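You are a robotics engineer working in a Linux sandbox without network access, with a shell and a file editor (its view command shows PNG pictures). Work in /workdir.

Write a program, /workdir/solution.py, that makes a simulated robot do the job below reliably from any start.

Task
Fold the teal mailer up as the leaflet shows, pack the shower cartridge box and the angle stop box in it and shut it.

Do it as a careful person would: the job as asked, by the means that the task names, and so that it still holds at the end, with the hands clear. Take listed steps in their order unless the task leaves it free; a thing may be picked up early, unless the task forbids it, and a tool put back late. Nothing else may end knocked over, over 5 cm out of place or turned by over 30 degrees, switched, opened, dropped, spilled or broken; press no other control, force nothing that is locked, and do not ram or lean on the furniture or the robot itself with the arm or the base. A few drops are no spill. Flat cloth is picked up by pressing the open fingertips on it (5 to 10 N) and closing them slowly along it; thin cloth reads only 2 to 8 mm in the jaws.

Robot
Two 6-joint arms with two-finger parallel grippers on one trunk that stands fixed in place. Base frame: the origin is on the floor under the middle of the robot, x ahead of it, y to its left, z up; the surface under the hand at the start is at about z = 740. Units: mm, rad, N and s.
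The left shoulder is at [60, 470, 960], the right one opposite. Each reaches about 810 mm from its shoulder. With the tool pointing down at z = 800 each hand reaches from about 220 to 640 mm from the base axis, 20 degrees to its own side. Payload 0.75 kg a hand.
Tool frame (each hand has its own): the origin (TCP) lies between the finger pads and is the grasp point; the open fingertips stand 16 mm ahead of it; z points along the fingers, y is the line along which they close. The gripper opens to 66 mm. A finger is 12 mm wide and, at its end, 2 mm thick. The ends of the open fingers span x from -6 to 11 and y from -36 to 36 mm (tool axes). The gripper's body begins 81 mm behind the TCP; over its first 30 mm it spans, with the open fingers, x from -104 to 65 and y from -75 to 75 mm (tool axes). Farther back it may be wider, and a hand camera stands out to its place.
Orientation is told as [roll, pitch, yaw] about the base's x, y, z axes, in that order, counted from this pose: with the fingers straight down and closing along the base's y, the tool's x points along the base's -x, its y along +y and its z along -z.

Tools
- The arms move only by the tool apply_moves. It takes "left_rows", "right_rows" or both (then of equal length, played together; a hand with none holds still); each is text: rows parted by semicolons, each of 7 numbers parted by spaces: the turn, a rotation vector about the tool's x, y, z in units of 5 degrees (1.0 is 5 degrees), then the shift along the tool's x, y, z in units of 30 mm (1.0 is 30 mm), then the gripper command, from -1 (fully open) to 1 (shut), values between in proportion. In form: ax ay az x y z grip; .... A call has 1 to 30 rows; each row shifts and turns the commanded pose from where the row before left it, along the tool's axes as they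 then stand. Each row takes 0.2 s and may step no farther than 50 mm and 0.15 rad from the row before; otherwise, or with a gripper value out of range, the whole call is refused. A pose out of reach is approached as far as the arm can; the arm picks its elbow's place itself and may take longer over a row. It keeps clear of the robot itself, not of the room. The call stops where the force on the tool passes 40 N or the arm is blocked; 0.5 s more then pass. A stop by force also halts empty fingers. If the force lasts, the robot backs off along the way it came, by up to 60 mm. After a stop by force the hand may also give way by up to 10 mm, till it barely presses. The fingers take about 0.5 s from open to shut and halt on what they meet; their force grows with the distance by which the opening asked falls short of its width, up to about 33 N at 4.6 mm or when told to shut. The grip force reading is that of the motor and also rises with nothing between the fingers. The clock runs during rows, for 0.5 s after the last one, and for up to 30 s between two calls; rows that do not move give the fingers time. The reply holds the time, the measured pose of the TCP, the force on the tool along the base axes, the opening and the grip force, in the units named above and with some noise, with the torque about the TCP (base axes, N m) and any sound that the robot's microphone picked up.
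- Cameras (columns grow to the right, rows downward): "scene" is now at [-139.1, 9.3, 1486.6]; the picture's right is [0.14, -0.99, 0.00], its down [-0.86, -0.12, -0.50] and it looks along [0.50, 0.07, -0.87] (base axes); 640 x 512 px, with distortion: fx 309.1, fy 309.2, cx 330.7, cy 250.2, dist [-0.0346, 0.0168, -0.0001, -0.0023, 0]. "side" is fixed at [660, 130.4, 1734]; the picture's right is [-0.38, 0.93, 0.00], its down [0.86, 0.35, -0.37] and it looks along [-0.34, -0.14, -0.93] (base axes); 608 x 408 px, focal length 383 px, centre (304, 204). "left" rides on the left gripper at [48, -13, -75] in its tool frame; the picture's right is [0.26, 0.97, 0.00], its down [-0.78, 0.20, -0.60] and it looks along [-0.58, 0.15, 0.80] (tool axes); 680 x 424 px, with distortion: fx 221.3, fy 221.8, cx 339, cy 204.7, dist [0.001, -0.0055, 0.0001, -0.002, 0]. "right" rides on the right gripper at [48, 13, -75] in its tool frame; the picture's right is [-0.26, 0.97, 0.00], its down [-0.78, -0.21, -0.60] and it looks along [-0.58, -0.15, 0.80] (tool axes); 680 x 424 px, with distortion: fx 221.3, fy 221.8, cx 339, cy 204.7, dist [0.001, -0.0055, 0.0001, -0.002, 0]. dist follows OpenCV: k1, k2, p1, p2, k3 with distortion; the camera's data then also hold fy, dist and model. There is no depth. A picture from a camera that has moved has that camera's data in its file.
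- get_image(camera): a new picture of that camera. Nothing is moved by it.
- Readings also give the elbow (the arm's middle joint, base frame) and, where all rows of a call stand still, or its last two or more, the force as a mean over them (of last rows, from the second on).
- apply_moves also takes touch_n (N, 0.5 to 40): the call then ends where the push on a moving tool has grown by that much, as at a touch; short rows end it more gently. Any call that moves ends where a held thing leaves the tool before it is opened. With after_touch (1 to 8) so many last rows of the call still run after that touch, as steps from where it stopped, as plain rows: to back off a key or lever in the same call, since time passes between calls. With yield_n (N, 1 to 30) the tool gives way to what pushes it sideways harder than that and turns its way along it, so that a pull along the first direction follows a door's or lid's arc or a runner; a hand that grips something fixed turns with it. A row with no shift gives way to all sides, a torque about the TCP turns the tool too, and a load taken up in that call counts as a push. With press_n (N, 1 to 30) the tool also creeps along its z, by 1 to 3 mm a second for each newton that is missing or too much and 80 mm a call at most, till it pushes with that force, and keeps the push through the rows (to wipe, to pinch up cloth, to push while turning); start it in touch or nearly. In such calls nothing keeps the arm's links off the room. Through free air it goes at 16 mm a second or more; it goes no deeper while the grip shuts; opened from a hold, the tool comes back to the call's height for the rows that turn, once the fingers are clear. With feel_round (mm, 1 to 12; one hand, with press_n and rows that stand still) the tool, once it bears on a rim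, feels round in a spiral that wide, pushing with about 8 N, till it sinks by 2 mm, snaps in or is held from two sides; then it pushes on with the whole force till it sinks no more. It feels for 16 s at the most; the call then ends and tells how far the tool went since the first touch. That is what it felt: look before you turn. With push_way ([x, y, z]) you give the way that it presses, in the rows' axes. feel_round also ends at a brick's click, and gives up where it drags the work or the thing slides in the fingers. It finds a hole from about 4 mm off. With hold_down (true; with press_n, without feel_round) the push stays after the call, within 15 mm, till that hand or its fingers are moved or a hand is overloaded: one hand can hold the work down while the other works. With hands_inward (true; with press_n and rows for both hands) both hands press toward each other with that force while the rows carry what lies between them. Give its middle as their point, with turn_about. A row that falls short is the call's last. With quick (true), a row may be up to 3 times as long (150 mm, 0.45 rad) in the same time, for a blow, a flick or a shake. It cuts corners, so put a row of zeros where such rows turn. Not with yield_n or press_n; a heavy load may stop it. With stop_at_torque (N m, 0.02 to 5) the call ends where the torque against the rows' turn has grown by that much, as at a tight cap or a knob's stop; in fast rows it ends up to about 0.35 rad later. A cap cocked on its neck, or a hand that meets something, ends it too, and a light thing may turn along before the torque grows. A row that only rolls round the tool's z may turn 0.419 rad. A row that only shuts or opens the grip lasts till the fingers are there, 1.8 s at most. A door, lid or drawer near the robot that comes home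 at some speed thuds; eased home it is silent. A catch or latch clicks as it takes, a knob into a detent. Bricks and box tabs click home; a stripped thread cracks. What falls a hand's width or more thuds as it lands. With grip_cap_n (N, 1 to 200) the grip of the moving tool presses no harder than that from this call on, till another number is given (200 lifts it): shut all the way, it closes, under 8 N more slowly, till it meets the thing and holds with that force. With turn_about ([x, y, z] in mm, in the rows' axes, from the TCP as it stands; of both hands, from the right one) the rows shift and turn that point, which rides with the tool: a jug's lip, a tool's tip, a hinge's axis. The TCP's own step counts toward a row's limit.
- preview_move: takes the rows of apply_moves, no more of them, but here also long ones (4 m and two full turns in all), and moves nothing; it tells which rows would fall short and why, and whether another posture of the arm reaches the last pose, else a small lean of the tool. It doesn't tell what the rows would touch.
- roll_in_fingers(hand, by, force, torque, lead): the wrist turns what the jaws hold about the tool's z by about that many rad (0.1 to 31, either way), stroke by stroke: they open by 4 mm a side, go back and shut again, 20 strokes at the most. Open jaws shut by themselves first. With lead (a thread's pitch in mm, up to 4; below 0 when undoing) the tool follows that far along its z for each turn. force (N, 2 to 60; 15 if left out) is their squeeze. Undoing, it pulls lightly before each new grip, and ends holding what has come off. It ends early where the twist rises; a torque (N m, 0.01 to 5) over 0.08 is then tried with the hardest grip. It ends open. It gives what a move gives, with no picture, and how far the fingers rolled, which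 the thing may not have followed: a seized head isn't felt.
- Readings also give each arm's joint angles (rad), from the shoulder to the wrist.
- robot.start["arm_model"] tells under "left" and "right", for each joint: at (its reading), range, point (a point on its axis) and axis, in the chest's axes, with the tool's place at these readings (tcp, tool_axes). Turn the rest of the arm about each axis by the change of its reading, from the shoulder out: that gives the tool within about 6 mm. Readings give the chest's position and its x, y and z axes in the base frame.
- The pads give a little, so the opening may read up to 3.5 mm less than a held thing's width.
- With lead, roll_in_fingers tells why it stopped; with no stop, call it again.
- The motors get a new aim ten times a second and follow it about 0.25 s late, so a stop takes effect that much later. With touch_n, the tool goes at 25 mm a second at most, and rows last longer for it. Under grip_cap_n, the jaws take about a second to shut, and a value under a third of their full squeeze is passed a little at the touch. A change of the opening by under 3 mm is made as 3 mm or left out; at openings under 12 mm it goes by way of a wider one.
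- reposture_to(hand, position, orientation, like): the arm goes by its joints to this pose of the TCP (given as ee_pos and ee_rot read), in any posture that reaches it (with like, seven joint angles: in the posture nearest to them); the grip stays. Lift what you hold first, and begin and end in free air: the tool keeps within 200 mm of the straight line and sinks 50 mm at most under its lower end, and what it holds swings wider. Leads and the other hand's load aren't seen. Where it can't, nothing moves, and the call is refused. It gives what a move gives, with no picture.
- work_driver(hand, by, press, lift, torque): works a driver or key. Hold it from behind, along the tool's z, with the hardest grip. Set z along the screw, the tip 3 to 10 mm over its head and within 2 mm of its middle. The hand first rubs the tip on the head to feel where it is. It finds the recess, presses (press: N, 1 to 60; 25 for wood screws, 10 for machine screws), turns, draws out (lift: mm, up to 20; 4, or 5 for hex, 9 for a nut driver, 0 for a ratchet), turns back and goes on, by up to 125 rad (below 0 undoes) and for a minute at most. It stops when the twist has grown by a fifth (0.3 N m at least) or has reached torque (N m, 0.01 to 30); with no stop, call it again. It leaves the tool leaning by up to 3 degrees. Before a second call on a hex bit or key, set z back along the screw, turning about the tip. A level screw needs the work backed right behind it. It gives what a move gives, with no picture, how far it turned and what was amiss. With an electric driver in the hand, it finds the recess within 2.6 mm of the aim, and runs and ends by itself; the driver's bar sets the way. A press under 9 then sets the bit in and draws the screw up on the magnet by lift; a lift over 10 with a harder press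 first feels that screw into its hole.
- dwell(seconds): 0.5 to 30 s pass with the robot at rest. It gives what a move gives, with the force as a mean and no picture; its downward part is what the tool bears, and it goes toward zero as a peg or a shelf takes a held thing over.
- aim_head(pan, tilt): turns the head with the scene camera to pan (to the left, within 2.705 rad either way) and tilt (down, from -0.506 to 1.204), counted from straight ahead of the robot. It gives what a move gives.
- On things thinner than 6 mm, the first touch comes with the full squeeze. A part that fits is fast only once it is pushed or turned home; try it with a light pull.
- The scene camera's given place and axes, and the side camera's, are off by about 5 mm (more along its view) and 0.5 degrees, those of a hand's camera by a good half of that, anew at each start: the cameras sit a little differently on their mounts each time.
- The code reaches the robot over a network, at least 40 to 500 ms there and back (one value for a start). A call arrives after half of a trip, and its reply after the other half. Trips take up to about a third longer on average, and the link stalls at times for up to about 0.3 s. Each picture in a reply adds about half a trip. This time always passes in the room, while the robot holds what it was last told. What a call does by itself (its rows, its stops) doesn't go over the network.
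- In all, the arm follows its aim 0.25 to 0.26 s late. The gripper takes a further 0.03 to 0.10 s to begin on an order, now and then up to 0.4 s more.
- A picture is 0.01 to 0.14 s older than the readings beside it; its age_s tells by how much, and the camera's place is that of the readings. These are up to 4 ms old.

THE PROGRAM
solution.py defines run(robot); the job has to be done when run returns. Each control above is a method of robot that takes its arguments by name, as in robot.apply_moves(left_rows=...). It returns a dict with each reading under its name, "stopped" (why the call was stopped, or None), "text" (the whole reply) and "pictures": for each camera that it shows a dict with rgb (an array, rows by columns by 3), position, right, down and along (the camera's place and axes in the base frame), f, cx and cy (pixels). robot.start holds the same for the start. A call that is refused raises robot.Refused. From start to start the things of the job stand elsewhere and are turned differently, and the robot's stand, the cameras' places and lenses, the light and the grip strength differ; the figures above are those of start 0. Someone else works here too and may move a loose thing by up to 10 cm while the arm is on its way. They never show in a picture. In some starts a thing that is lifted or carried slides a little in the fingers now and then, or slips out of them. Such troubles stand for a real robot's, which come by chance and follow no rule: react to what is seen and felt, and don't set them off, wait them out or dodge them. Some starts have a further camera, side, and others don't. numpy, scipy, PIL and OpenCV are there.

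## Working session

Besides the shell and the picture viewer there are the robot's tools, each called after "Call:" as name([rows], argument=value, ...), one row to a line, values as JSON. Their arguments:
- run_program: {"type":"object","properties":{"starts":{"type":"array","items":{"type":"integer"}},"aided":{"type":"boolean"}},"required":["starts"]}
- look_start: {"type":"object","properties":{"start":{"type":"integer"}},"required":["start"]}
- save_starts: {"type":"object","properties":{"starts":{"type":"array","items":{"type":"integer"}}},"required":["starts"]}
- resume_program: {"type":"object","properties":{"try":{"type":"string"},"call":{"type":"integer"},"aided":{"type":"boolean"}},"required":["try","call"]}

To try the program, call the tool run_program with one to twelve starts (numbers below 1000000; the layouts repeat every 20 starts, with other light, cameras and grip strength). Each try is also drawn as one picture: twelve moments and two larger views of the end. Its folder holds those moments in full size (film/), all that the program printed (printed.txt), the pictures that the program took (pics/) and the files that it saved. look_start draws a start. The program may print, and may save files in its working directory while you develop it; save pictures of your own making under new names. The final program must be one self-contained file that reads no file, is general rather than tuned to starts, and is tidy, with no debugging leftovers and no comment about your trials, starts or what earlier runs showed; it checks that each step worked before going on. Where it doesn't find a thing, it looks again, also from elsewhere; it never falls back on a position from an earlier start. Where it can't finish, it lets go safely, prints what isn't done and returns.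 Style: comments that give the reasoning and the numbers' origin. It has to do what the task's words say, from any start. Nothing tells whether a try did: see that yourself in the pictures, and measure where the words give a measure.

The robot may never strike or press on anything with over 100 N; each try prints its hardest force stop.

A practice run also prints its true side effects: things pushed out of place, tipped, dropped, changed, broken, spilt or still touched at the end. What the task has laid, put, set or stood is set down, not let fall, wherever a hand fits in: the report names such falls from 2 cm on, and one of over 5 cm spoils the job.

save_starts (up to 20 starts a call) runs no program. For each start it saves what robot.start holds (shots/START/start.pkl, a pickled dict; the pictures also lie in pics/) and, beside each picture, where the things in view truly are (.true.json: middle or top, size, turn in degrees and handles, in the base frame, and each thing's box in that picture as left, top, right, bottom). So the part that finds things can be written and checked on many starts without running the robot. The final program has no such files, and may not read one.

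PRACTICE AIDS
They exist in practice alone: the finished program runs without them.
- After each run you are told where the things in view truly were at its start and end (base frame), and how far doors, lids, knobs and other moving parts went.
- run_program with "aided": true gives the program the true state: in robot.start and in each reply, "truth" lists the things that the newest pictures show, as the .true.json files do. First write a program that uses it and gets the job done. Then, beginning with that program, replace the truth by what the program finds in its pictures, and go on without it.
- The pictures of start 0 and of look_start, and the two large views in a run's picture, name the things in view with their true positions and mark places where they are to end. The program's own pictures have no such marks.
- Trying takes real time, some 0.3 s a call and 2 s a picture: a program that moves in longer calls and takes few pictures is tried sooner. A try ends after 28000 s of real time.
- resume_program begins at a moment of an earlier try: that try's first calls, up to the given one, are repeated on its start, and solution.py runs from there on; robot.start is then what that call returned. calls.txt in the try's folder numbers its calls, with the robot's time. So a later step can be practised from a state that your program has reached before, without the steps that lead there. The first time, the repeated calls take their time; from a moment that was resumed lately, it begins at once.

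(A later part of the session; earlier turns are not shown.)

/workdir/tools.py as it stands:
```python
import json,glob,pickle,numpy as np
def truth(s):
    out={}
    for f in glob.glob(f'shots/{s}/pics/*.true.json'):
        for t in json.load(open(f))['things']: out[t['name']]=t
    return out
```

View /workdir/pics/m1.png

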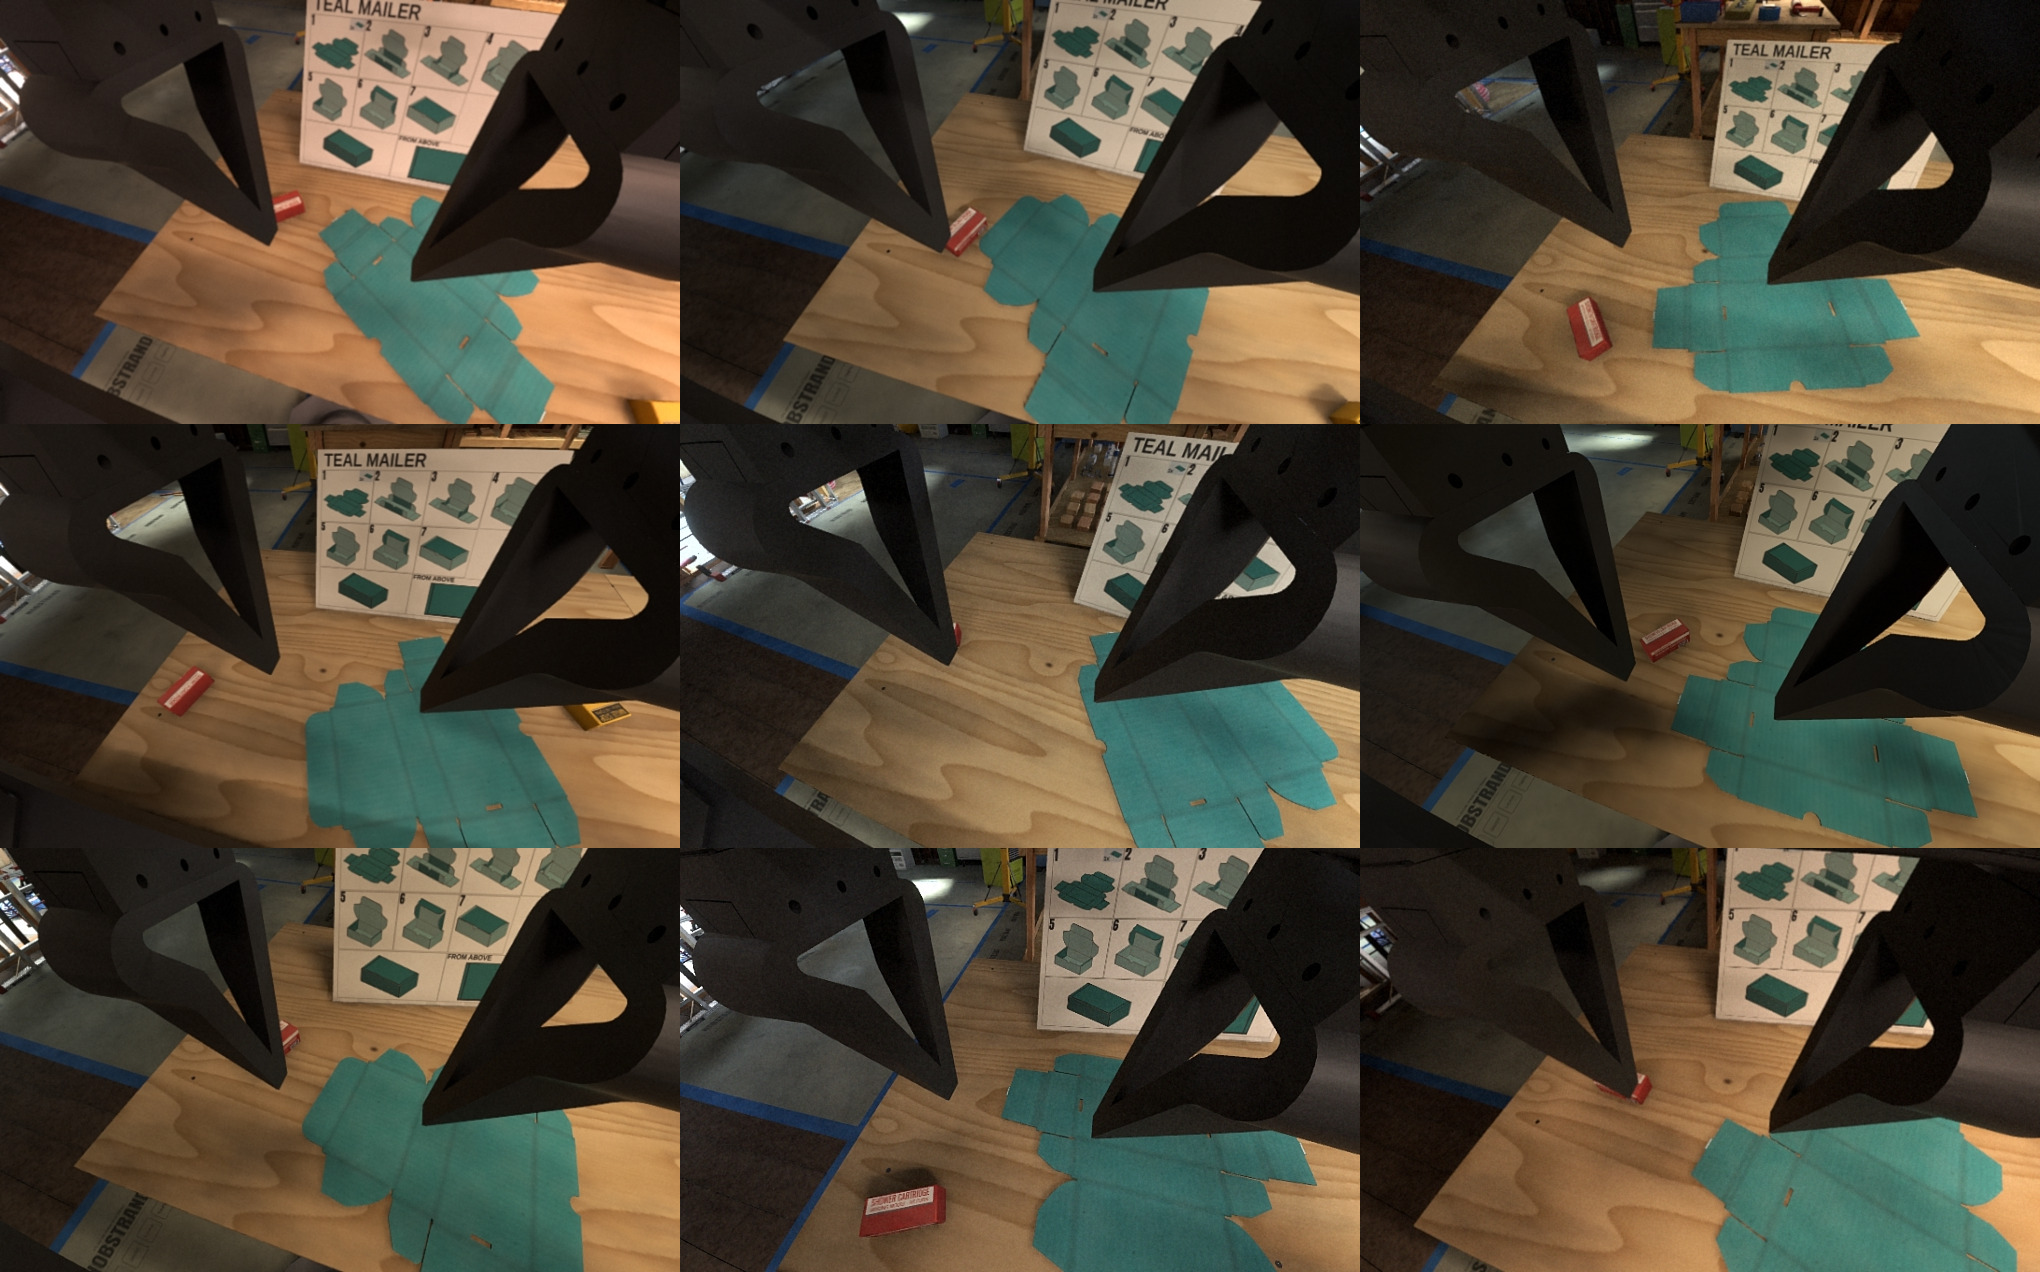

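```bash
cd /workdir; cat >> tools.py <<'EOF'
import cv2
def start(s): return pickle.load(open(f'shots/{s}/start.pkl','rb'))
def ray(c,uv):
    uv=np.array(uv,float).reshape(-1,1,2)
    K=np.array([[c['f'],0,c['cx']],[0,c.get('fy',c['f']),c['cy']],[0,0,1]])
    n=cv2.undistortPoints(uv,K,np.array(c.get('dist',[0]*5),float)).reshape(-1,2)
    d=n[:,:1]*np.array(c['right'])+n[:,1:]*np.array(c['down'])+np.array(c['along'])
    return d/np.linalg.norm(d,axis=1,keepdims=True)
def onz(c,uv,z=740):
    d=ray(c,uv); p=np.array(c['position'])
    return p+d*((z-p[2])/d[:,2:])
def proj(c,P):
    P=np.array(P,float).reshape(-1,3)-np.array(c['position'])
    Q=np.c_[P@np.array(c['right']),P@np.array(c['down']),P@np.array(c['along'])]
    K=np.array([[c['f'],0,c['cx']],[0,c.get('fy',c['f']),c['cy']],[0,0,1]])
    return cv2.projectPoints(Q,np.zeros(3),np.zeros(3),K,np.array(c.get('dist',[0]*5),float))[0].reshape(-1,2)
def tri(cs,uvs):
    A=np.zeros((3,3));b=np.zeros(3)
    for c,uv in zip(cs,uvs):
        d=ray(c,uv)[0];M=np.eye(3)-np.outer(d,d);A+=M;b+=M@np.array(c['position'])
    return np.linalg.solve(A,b)
def top(c,rgb=None,z=742,x=(100,850),y=(-550,550),s=1.0):
    rgb=c['rgb'] if rgb is None else rgb
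    X,Y=np.meshgrid(np.arange(x[1],x[0],-s),np.arange(y[1],y[0],-s),indexing='ij')
    uv=proj(c,np.c_[X.ravel(),Y.ravel(),np.full(X.size,z)]).reshape(X.shape+(2,)).astype(np.float32)
    return cv2.remap(rgb,uv[...,0],uv[...,1],cv2.INTER_CUBIC)
EOF
python3 -c "
from tools import *
from PIL import Image
S=start(0)['pictures']
print(onz(S['scene'],[(278,152),(395,158)]))
print(tri([S['scene'],S['side']],[(278,152),(368,376)]))
print(tri([S['scene'],S['side']],[(420,57),(139,378)]))
W=Image.new('RGB',(550*4,375*5))
for k in range(20): W.paste(Image.fromarray(top(start(k)['pictures']['scene'],s=2)),(550*(k%4),375*(k//4)))
W.save('pics/m0.png')
"
```

```text
[[650.90938901 300.35509977 740.        ]
 [677.60928469 -99.12194359 740.        ]]
[640.87569554 290.74205636 749.71875428]
[ 797.5476373  -119.55100533 1011.74082623]
```

View /workdir/pics/m0.png

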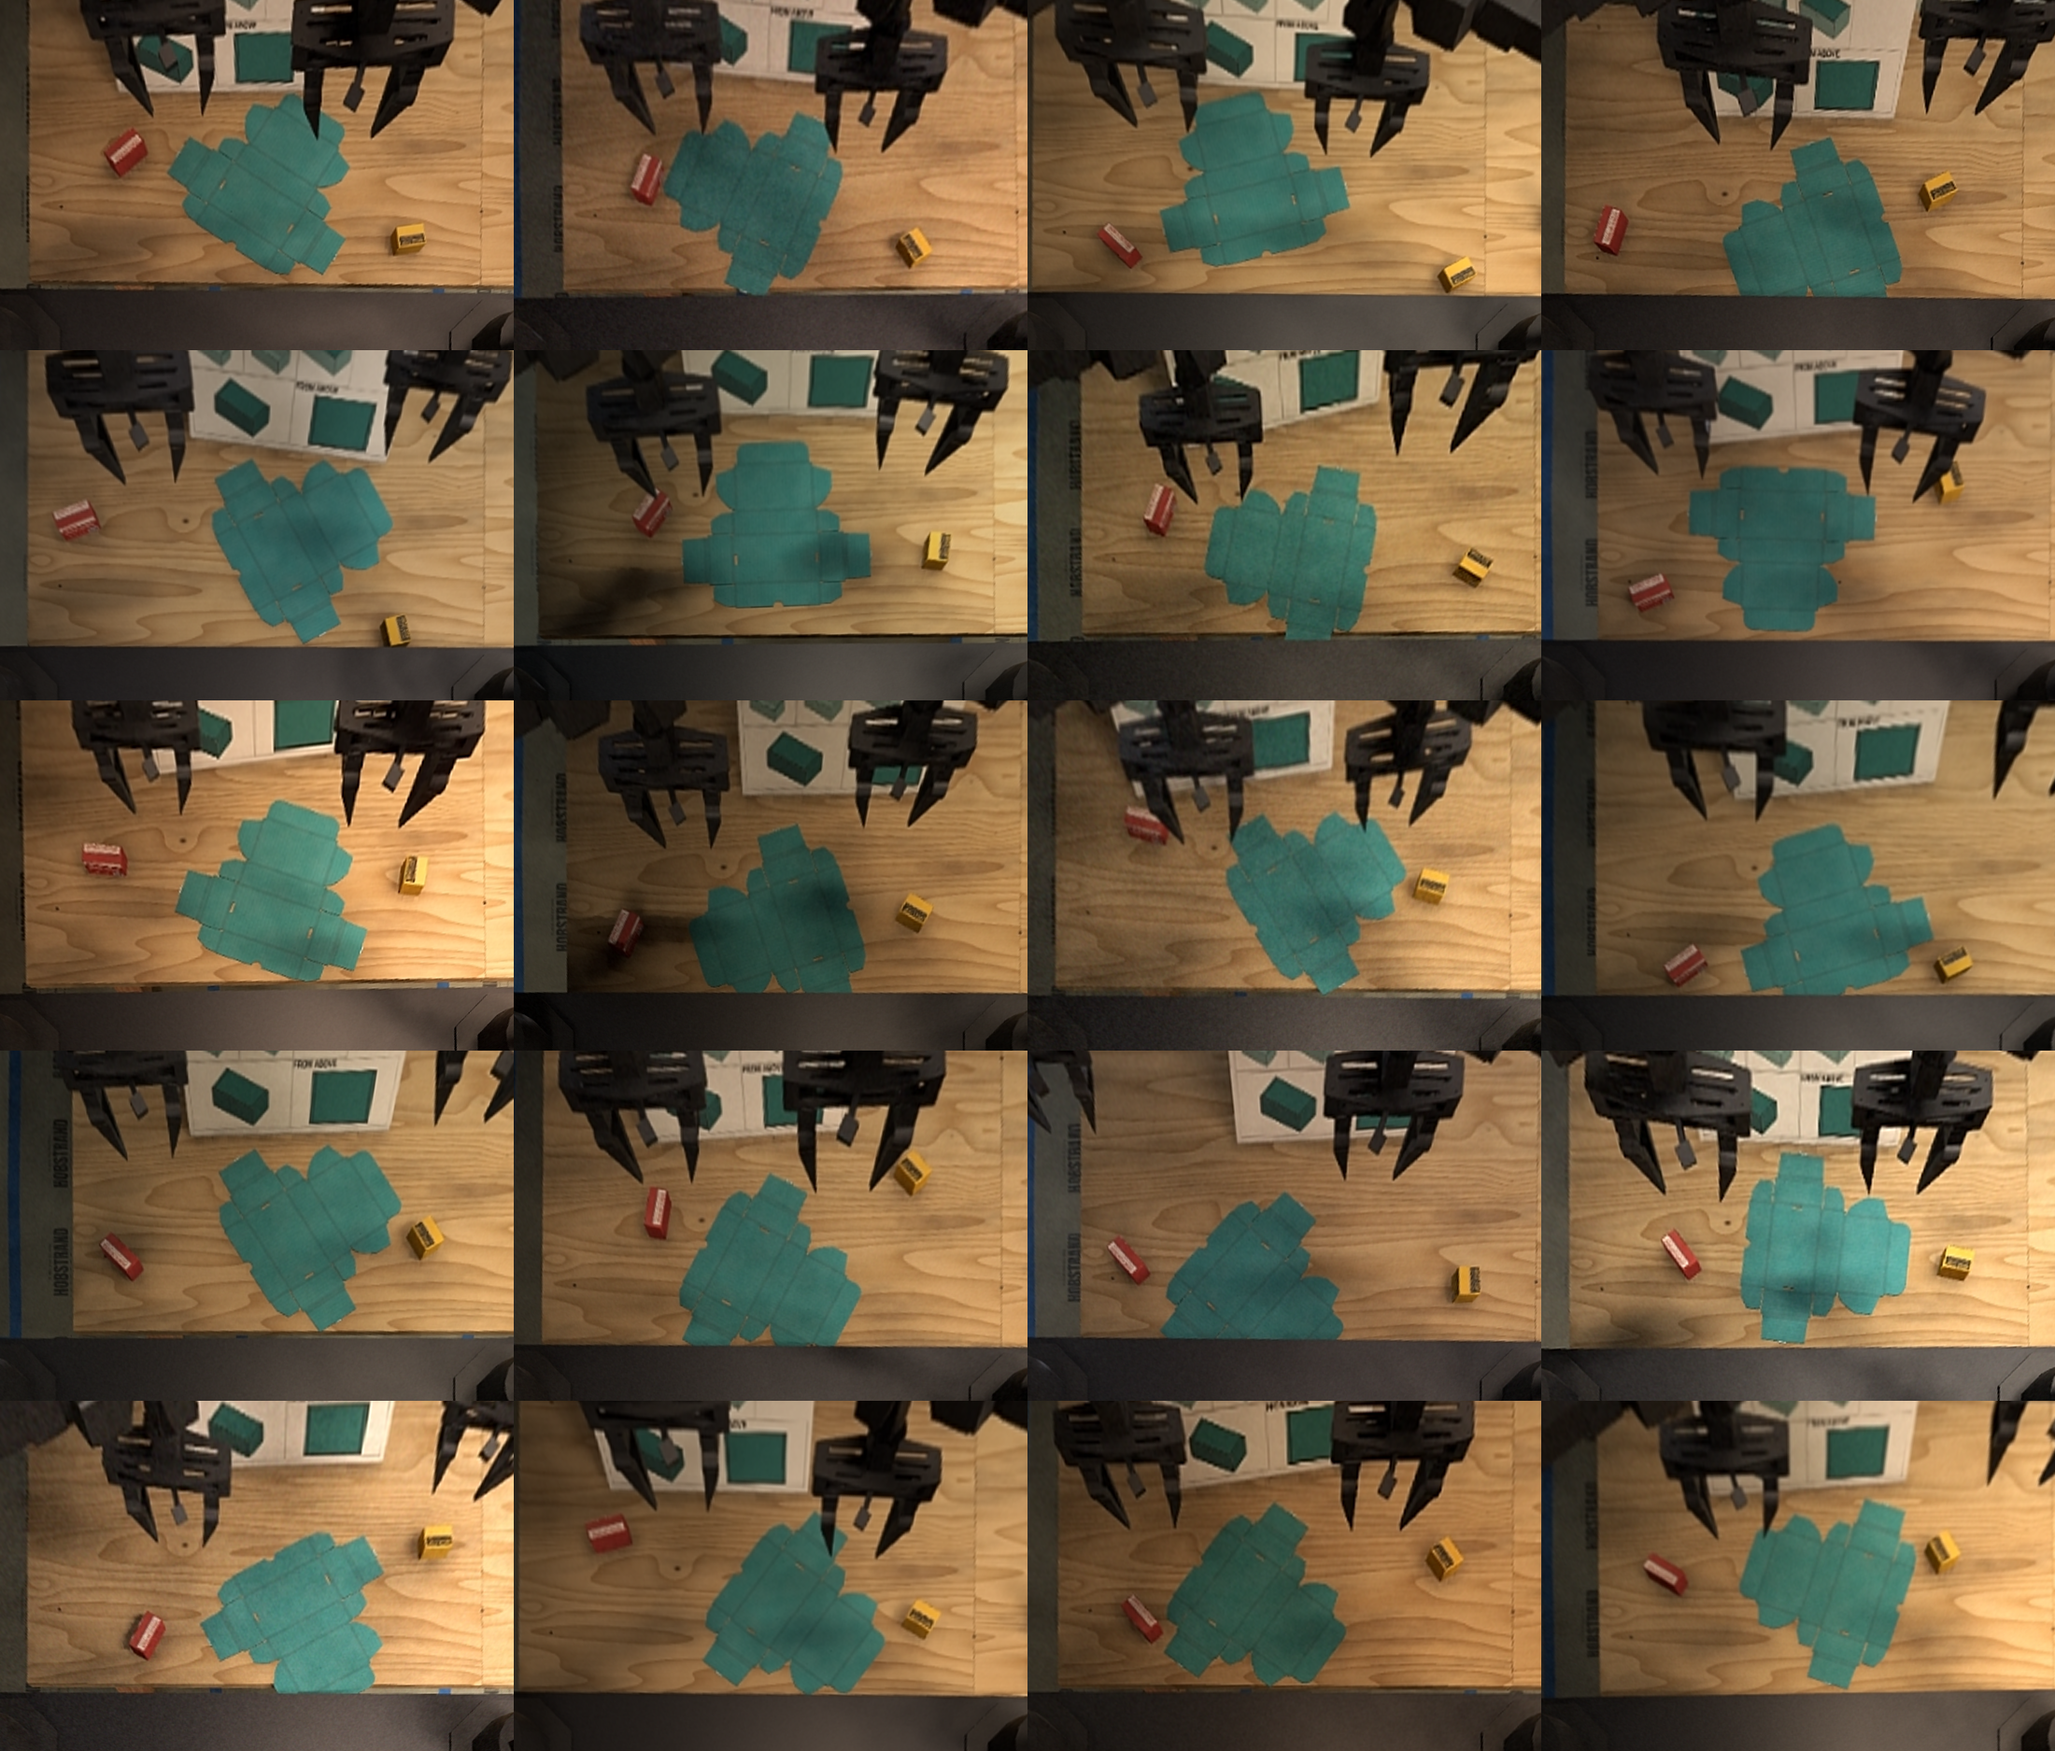

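```bash
cd /workdir; mkdir -p dev; cat > dev/p1.py <<'EOF'
import numpy as np, pickle
from scipy.spatial.transform import Rotation as Rot
R0=np.diag([-1.,1,-1])
def pose(r,h):
    return np.array(r[h+'_ee_pos'],float), Rot.from_euler('xyz',r[h+'_ee_rot']).as_matrix()@R0
def ori(roll=0,pitch=0,yaw=0):
    return Rot.from_euler('xyz',[roll,pitch,yaw],degrees=True).as_matrix()@R0
def rows(p0,R0_,p1,R1,g,n=None):
    rv=Rot.from_matrix(R0_.T@R1).as_rotvec()
    n=n or int(max(1,np.ceil(np.linalg.norm(p1-p0)/35),np.ceil(np.linalg.norm(rv)/0.13)))
    out=[];R=R0_
    for i in range(n):
        d=R.T@(p1-p0)/n
        out.append(' '.join('%.5f'%v for v in np.r_[np.degrees(rv/n)/5,d/30,g]))
        R=R@Rot.from_rotvec(rv/n).as_matrix()
    return out
def run(robot):
    r=robot.start
    def go(h,p,R,g=-1,**k):
        nonlocal r
        p0,Ra=pose(r,h)
        r=robot.apply_moves(**{h+'_rows':';'.join(rows(p0,Ra,np.array(p,float),R,g))},**k)
        p1,Rb=pose(r,h)
        print(h,'t',r['time_s'],'err',np.round(p1-p,1),np.round(np.degrees(Rot.from_matrix(Rb@R.T).as_rotvec()),2),r['stopped'],list(r['pictures']))
    go('right',[300,-350,1000],ori())
    print(r['text'])
    for i in range(4):
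        r=robot.apply_moves(right_rows='0 0 0 0 0 0 -1'); print(r['time_s'],r['right_ee_pos'],r['right_ee_rot'])
    for i in range(4):
        r=robot.apply_moves(right_rows='0 0 0 0 0 0.1 -1'); print(r['time_s'],r['right_ee_pos'],r['right_ee_rot'])
    for i in range(4):
        r=robot.apply_moves(right_rows='0 0 0 0 0 -0.1 -1'); print(r['time_s'],r['right_ee_pos'],r['right_ee_rot'])
    # leaflet: bottom at x 650, top at x 800, z 1010; y -110..290
    for y in (230,130,30):
        go('left',[620,y,1010],ori(0,-30,0))
        robot.get_image(camera='left')
    for y in (30,130,230):
        go('left',[590,y,920],ori(0,-30,0))
        robot.get_image(camera='left')
    go('left',[500,100,950],ori(0,0,0))
    go('left',[420,60,900],ori(0,10,0))
    robot.get_image(camera='left')
    go('left',[400,0,850],ori(0,10,0))
    robot.get_image(camera='left')
    print(robot.preview_move(left_rows='0 0 0 -15 0 0 -1'))
    go('left',[330,330,1000],ori(0,0,0))
    x=robot.get_image(camera='scene'); print(x.keys()); print(x['text'])
    robot.get_image(camera='side')
EOF
cp dev/p1.py solution.py
```

```text
(no output)
```

Call:
run_program(starts=[0], aided=true)

```text
start 0: the program ran to its end; ended at 28 s after 34 calls; force stops 0; side effects: none; picture: runs/002_start0/film.png
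truly, at the start (base frame, mm): teal mailer middle [404.0, -1.0, 741.0], turned -122.0 degrees; shower cartridge box middle [502.0, 275.0, 757.0], turned 131.0 degrees; teal mailer inside top [408.0, -3.0, 743.0], turned -122.0 degrees; angle stop box middle [326.0, -323.0, 756.0], turned 99.0 degrees; teal mailer left front ear middle [401.0, 135.0, 741.0], turned to -0.0 degrees (shut 90.0, open 0.0); teal mailer front wall middle [339.0, 41.0, 741.0], turned to 0.0 degrees (shut 90.0, open 0.0); teal mailer left outer wall middle [468.0, 100.0, 741.0], turned to -0.0 degrees (shut 90.0, open 0.0); teal mailer left wall top middle [484.0, 124.0, 741.0], turned to -0.0 degrees (shut 90.0, open 0.0); teal mailer right front ear middle [280.0, -55.0, 741.0], turned to -0.0 degrees (shut 90.0, open 0.0); teal mailer right wall top middle [325.0, -125.0, 741.0], turned to -0.0 degrees (shut 90.0, open 0.0); teal mailer right inner wall middle [310.0, -149.0, 741.0], turned to 0.0 degrees (shut 90.0, open 0.0); teal mailer right outer wall middle [340.0, -101.0, 741.0], turned to -0.0 degrees (shut 90.0, open 0.0); teal mailer left inner wall middle [499.0, 148.0, 741.0], turned to 0.0 degrees (shut 90.0, open 0.0); teal mailer left back ear middle [528.0, 53.0, 741.0], turned to 0.0 degrees (shut 90.0, open 0.0); teal mailer back wall middle [469.0, -42.0, 741.0], turned to -0.0 degrees (shut 90.0, open 0.0); teal mailer right back ear middle [408.0, -136.0, 741.0], turned to 0.0 degrees (shut 90.0, open 0.0)
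truly, at the end (base frame, mm): teal mailer middle [404.0, -1.0, 741.0], turned -122.0 degrees; shower cartridge box middle [502.0, 275.0, 757.0], turned 131.0 degrees; teal mailer inside top [408.0, -3.0, 743.0], turned -122.0 degrees; angle stop box middle [326.0, -323.0, 756.0], turned 99.0 degrees; teal mailer left front ear middle [401.0, 135.0, 741.0], turned to -0.0 degrees (shut 90.0, open 0.0); teal mailer right inner wall middle [310.0, -149.0, 741.0], turned to 0.0 degrees (shut 90.0, open 0.0); teal mailer right wall top middle [325.0, -125.0, 741.0], turned to -0.0 degrees (shut 90.0, open 0.0); teal mailer right back ear middle [408.0, -136.0, 741.0], turned to 0.0 degrees (shut 90.0, open 0.0); teal mailer left inner wall middle [499.0, 148.0, 741.0], turned to 0.0 degrees (shut 90.0, open 0.0); teal mailer left wall top middle [484.0, 124.0, 741.0], turned to -0.0 degrees (shut 90.0, open 0.0); teal mailer right outer wall middle [340.0, -101.0, 741.0], turned to -0.0 degrees (shut 90.0, open 0.0); teal mailer right lid wing middle [480.0, -168.0, 741.0], turned to 0.0 degrees (shut 90.0, open 0.0); teal mailer left outer wall middle [468.0, 100.0, 741.0], turned to -0.0 degrees (shut 90.0, open 0.0); turned post middle [430.0, -635.0, 805.0], turned -90.0 degrees; ball finial middle [310.0, -640.0, 762.0], turned -90.0 degrees; teal mailer front wall middle [339.0, 41.0, 741.0], turned to 0.0 degrees (shut 90.0, open 0.0)
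truly, parts that move: teal mailer left front ear turns from 90 (shut) to 0 (open) degrees: -0 at the start, -0 to -0 on the way, -0 at the end; teal mailer front wall turns from 90 (shut) to 0 (open) degrees: 0 at the start, 0 to 0 on the way, 0 at the end; teal mailer left outer wall turns from 90 (shut) to 0 (open) degrees: -0 at the start, -0 to -0 on the way, -0 at the end; teal mailer left wall top turns from 90 (shut) to 0 (open) degrees: -0 at the start, -0 to -0 on the way, -0 at the end; teal mailer right front ear turns from 90 (shut) to 0 (open) degrees: -0 at the start, -0 to -0 on the way, -0 at the end; teal mailer right wall top turns from 90 (shut) to 0 (open) degrees: -0 at the start, -0 to -0 on the way, -0 at the end; teal mailer right inner wall turns from 90 (shut) to 0 (open) degrees: 0 at the start, 0 to 0 on the way, 0 at the end; teal mailer right outer wall turns from 90 (shut) to 0 (open) degrees: -0 at the start, -0 to -0 on the way, -0 at the end
s': [0.54, 0.84, 0.0], 'pivot': [361.0, 27.0, 741.0], 'now': 0.0, 'shut_open': [90.0, 0.0]}, {'name': 'teal mailer back wall', 'centre': [469.0, -42.0, 741.0], 'moves': 'turns', 'axis': [-0.54, -0.84, 0.0], 'pivot': [448.0, -28.0, 741.0], 'now': -0.0, 'shut_open': [90.0, 0.0]}, {'name': 'teal mailer right outer wall', 'centre': [340.0, -101.0, 741.0], 'moves': 'turns', 'axis': [-0.84, 0.54, 0.0], 'pivot': [354.0, -79.0, 741.0], 'now': -0.0, 'shut_open': [90.0, 0.0]}, {'name': 'teal mailer left outer wall', 'centre': [468.0, 100.0, 741.0], 'moves': 'turns', 'axis': [0.84, -0.54, 0.0], 'pivot': [454.0, 78.0, 741.0], 'now': -0.0, 'shut_open': [90.0, 0.0]}, {'name': 'teal mailer right front ear', 'centre': [280.0, -55.0, 741.0], 'handles': [[274.0, -71.0, 741.0]], 'moves': 'turns', 'axis': [-0.84, 0.54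, 0.0], 'pivot': [290.0, -35.0, 741.0], 'now': -0.0, 'shut_open': [90.0, 0.0]}, {'name': 'teal mailer left front ear', 'centre': [401.0, 135.0, 741.0], 'handles': [[413.0, 147.0, 741.0]], 'moves': 'turns', 'axis': [0.84, -0.54, 0.0], 'pivot': [387.0, 117.0, 741.0], 'now': -0.0, 'shut_open': [90.0, 0.0]}, {'name': 'teal mailer right back ear', 'centre': [408.0, -136.0, 741.0], 'handles': [[395.0, -148.0, 741.0]], 'moves': 'turns', 'axis': [-0.84, 0.54, 0.0], 'pivot': [422.0, -118.0, 741.0], 'now': 0.0, 'shut_open': [90.0, 0.0]}, {'name': 'teal mailer left back ear', 'centre': [528.0, 53.0, 741.0], 'handles': [[534.0, 70.0, 741.0]], 'moves': 'turns', 'axis': [0.84, -0.54, 0.0], 'pivot': [518.0, 33.0, 741.0], 'now': 0.0, 'shut_open': [90.0, 0.0]}, {'name': 'teal mailer right wall top', 'centre': [325.0, -125.0, 741.0], 'moves': 'turns', 'axis': [-0.84, 0.54, 0.0], 'pivot': [327.0, -122.0, 741.0], 'now': -0.0, 'shut_open': [90.0, 0.0]}, {'name': 'teal mailer left wall top', 'centre': [484.0, 124.0, 741.0], 'moves': 'turns', 'axis': [0.84, -0.54, 0.0], 'pivot': [482.0, 121.0, 741.0], 'now': -0.0, 'shut_open': [90.0, 0.0]}, {'name': 'teal mailer lid', 'centre': [533.0, -83.0, 741.0], 'moves': 'turns', 'axis': [-0.54, -0.84, 0.0], 'pivot': [491.0, -56.0, 741.0], 'now': -0.0, 'shut_open': [90.0, 0.0]}, {'name': 'teal mailer right inner wall', 'centre': [310.0, -149.0, 741.0], 'handles': [[300.0, -164.0, 741.0]], 'moves': 'turns', 'axis': [-0.84, 0.54, 0.0], 'pivot': [323.0, -128.0, 741.0], 'now': 0.0, 'shut_open': [90.0, 0.0]}], 'pictures': {}}
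left t 27.9 err [ 0.9 -7.4 -1.5] [-0.98  0.28  0.52] None []
dict_keys(['stopped', 'text', 'taken', 'truth', 'pictures'])
taken
```

```bash
cd /workdir; ls runs runs/002_start0 runs/002_start0/*/; cut -c1-300 runs/002_start0/printed.txt; cat runs/002_start0/calls.txt | cut -c1-150 | head -40
```

```text
runs:
002_start0

runs/002_start0:
calls.txt
film
film.png
pics
printed.txt
solution.py

runs/002_start0/film/:
00_0s.png
01_5s.png
02_5s.png
03_11s.png
04_17s.png
05_17s.png
06_22s.png
07_22s.png
08_28s.png
09_28s.png
10_28s.png
11_28s.png

runs/002_start0/pics/:
000_left.json
000_left.png
000_right.json
000_right.png
000_scene.json
000_scene.png
000_side.json
000_side.png
017_left.json
017_left.png
019_left.json
019_left.png
022_left.json
022_left.png
024_left.json
024_left.png
026_left.json
026_left.png
028_left.json
028_left.png
032_left.json
032_left.png
034_left.json
034_left.png
038_scene.json
038_scene.png
039_side.json
039_side.png
right t 2.2 err [-1.3  3.1  1.5] [ 0.63  0.11 -0.12] None []
time_s: 2.2
left_ee_pos: [335.1, 112.9, 1036.7]
left_ee_rot: [0.022, 0.018, -0.002]
left_ft_force: [-2.2, 3.1, -0.7]
left_moment: [0.0, 0.02, 0.02]
left_opening: 66.0
left_finger_force: 0.0
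left_joint angles: [0.915, 0.342, 0.0, 1.183, 0.002, 1.646, 0.911]
left_elbow: [155.9, 346.1, 1223.1]
right_ee_pos: [298.7, -346.9, 1001.5]
right_ee_rot: [0.011, 0.002, -0.002]
right_ft_force: [3.3, 3.2, 0.7]
right_moment: [-0.08, 0.03, -0.01]
right_opening: 66.0
right_finger_force: 0.1
right_joint angles: [0.468, -0.279, 0.0, 2.063, 0.01, 1.354, 0.466]
right_elbow: [37.0, -481.1, 1265.1]
right joints allow a turn about the tool's z of: [2.443, -3.491]
chest position: [-0.0, 0.1, 960.0]
chest axes: [[1.0, 0.0, 0.0], [0.0, 1.0, 0.0], [0.0, 0.0, 1.0]]
head pan, tilt: [0.136, 1.045]
3.0 [298.4, -347.3, 1000.9] [0.012, 0.002, 0.0]
3.8 [298.3, -347.3, 1000.8] [0.012, 0.002, 0.0]
4.6 [298.2, -347.4, 1000.7] [0.011, 0.002, 0.0]
5.4 [298.1, -347.5, 1000.6] [0.011, 0.002, 0.0]
6.2 [298.5, -347.4, 999.0] [0.012, 0.001, 0.0]
7.0 [298.7, -347.5, 996.1] [0.016, -0.005, 0.0]
7.8 [299.3, -347.6, 994.4] [0.017, -0.009, 0.0]
8.6 [299.2, -347.8, 991.4] [0.017, -0.009, 0.0]
9.4 [298.0, -348.5, 991.0] [0.014, -0.003, 0.0]
10.2 [296.3, -349.8, 990.9] [0.011, 0.005, 0.0]
11.0 [295.5, -350.4, 992.4] [0.007, 0.012, 0.0]
11.8 [295.6, -350.5, 995.3] [0.005, 0.014, 0.0]
left t 14.2 err [-4.7 -1.1 -1.4] [-0.7   1.01  0.12] None []
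left t 15.7 err [ 2.4 15.3 -1.4] [ 0.   -0.48  0.  ] None []
left t 16.6 err [  2.2 115.4  -1.7] [ 0.   -0.37  0.  ] None []
left t 17.5 err [25.7 98.5 77.1] [ 0.1  -0.42 -0.23] None []
left t 18.9 err [  2.8   4.4 -14.1] [0.6  0.61 0.05] None []
left t 20.2 err [-0.1 -5.3  2. ] [-0.45 -0.08  0.26] None []
left t 22.0 err [-1.   5.  10.1] [ 0.11 -1.09 -0.4 ] None []
left t 23.4 err [ 2.2  1.4 -8.6] [ 0.28  0.2  -0.05] None []
left t 24.7 err [-2.5 -0.3  7. ] [-0.28 -0.37 -0.12] None []
{'stopped': None, 'text': 'left hand would fall short: row 1 (row 1: joint 2 at its end (1 is at the shoulder); short by 451.0 mm and 0.0 rad; no clear posture reaches the last pose from here)', 'left hand would fall short': 'row 1 (row 1: joint 2 at its end (1 is at the shoulder); short by 451.0 mm
left t 27.9 err [ 0.9 -7.4 -1.5] [-0.98  0.28  0.52] None []
dict_keys(['stopped', 'text', 'taken', 'truth', 'pictures'])
taken
1 2.2 s apply_moves
2 3.0 s apply_moves
3 3.8 s apply_moves
4 4.6 s apply_moves
5 5.4 s apply_moves
6 6.2 s apply_moves
7 7.0 s apply_moves
8 7.8 s apply_moves
9 8.6 s apply_moves
10 9.4 s apply_moves
11 10.2 s apply_moves
12 11.0 s apply_moves
13 11.8 s apply_moves
14 14.2 s apply_moves
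15 14.3 s get_image
16 15.7 s apply_moves
17 15.7 s get_image
18 16.6 s apply_moves
19 16.7 s get_image
20 17.5 s apply_moves
21 17.6 s get_image
22 18.9 s apply_moves
23 19.0 s get_image
24 20.2 s apply_moves
25 20.3 s get_image
26 22.0 s apply_moves
27 23.4 s apply_moves
28 23.4 s get_image
29 24.7 s apply_moves
30 24.8 s get_image
31 24.9 s preview_move
32 27.9 s apply_moves
33 27.9 s get_image
34 28.1 s get_image
```

```bash
cd /workdir; python3 -c "
from PIL import Image
W=Image.new('RGB',(680*3,424*2))
for k,n in enumerate(['017','019','024','026','028','032']): W.paste(Image.open(f'runs/002_start0/pics/{n}_left.png').rotate(180),(680*(k%3),424*(k//3)))
W.save('/workdir/pics/m1.png')
"; grep -o "^{'stopped.\{700\}" runs/002_start0/printed.txt
```

```text
{'stopped': None, 'text': 'left hand would fall short: row 1 (row 1: joint 2 at its end (1 is at the shoulder); short by 451.0 mm and 0.0 rad; no clear posture reaches the last pose from here)', 'left hand would fall short': 'row 1 (row 1: joint 2 at its end (1 is at the shoulder); short by 451.0 mm and 0.0 rad; no clear posture reaches the last pose from here)', 'truth': [{'name': 'teal mailer', 'centre': [404.0, -1.0, 741.0], 'size': [186.0, 103.0, 3.0], 'yaw': -122.0, 'tilt': 0, 'foot_top_z': [740.0, 743.0]}, {'name': 'shower cartridge box', 'centre': [502.0, 275.0, 757.0], 'size': [80.0, 36.0, 34.0], 'yaw': 131.0, 'tilt': 0, 'foot_top_z': [740.0, 774.0]}, {'name': 'teal mailer inside', 'top': [40
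```

View /workdir/pics/m1.png

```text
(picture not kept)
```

```bash
cd /workdir; python3 -c "
from PIL import Image
W=Image.new('RGB',(2000,1500))
a=Image.open('runs/002_start0/pics/019_left.png').rotate(180).crop((200,140,640,400)).resize((1760,1040),Image.BICUBIC)
W.paste(a,(0,0))
a=Image.open('runs/002_start0/pics/026_left.png').rotate(180).crop((250,50,480,160)).resize((920,440),Image.BICUBIC)
W.paste(a,(0,1050))
a=Image.open('shots/3/pics/000_left.png').rotate(180).crop((360,40,560,130)).resize((1000,450),Image.BICUBIC)
W.paste(a,(950,1050))
W.save('/workdir/pics/m1.png')
"
```

```text
(no output)
```

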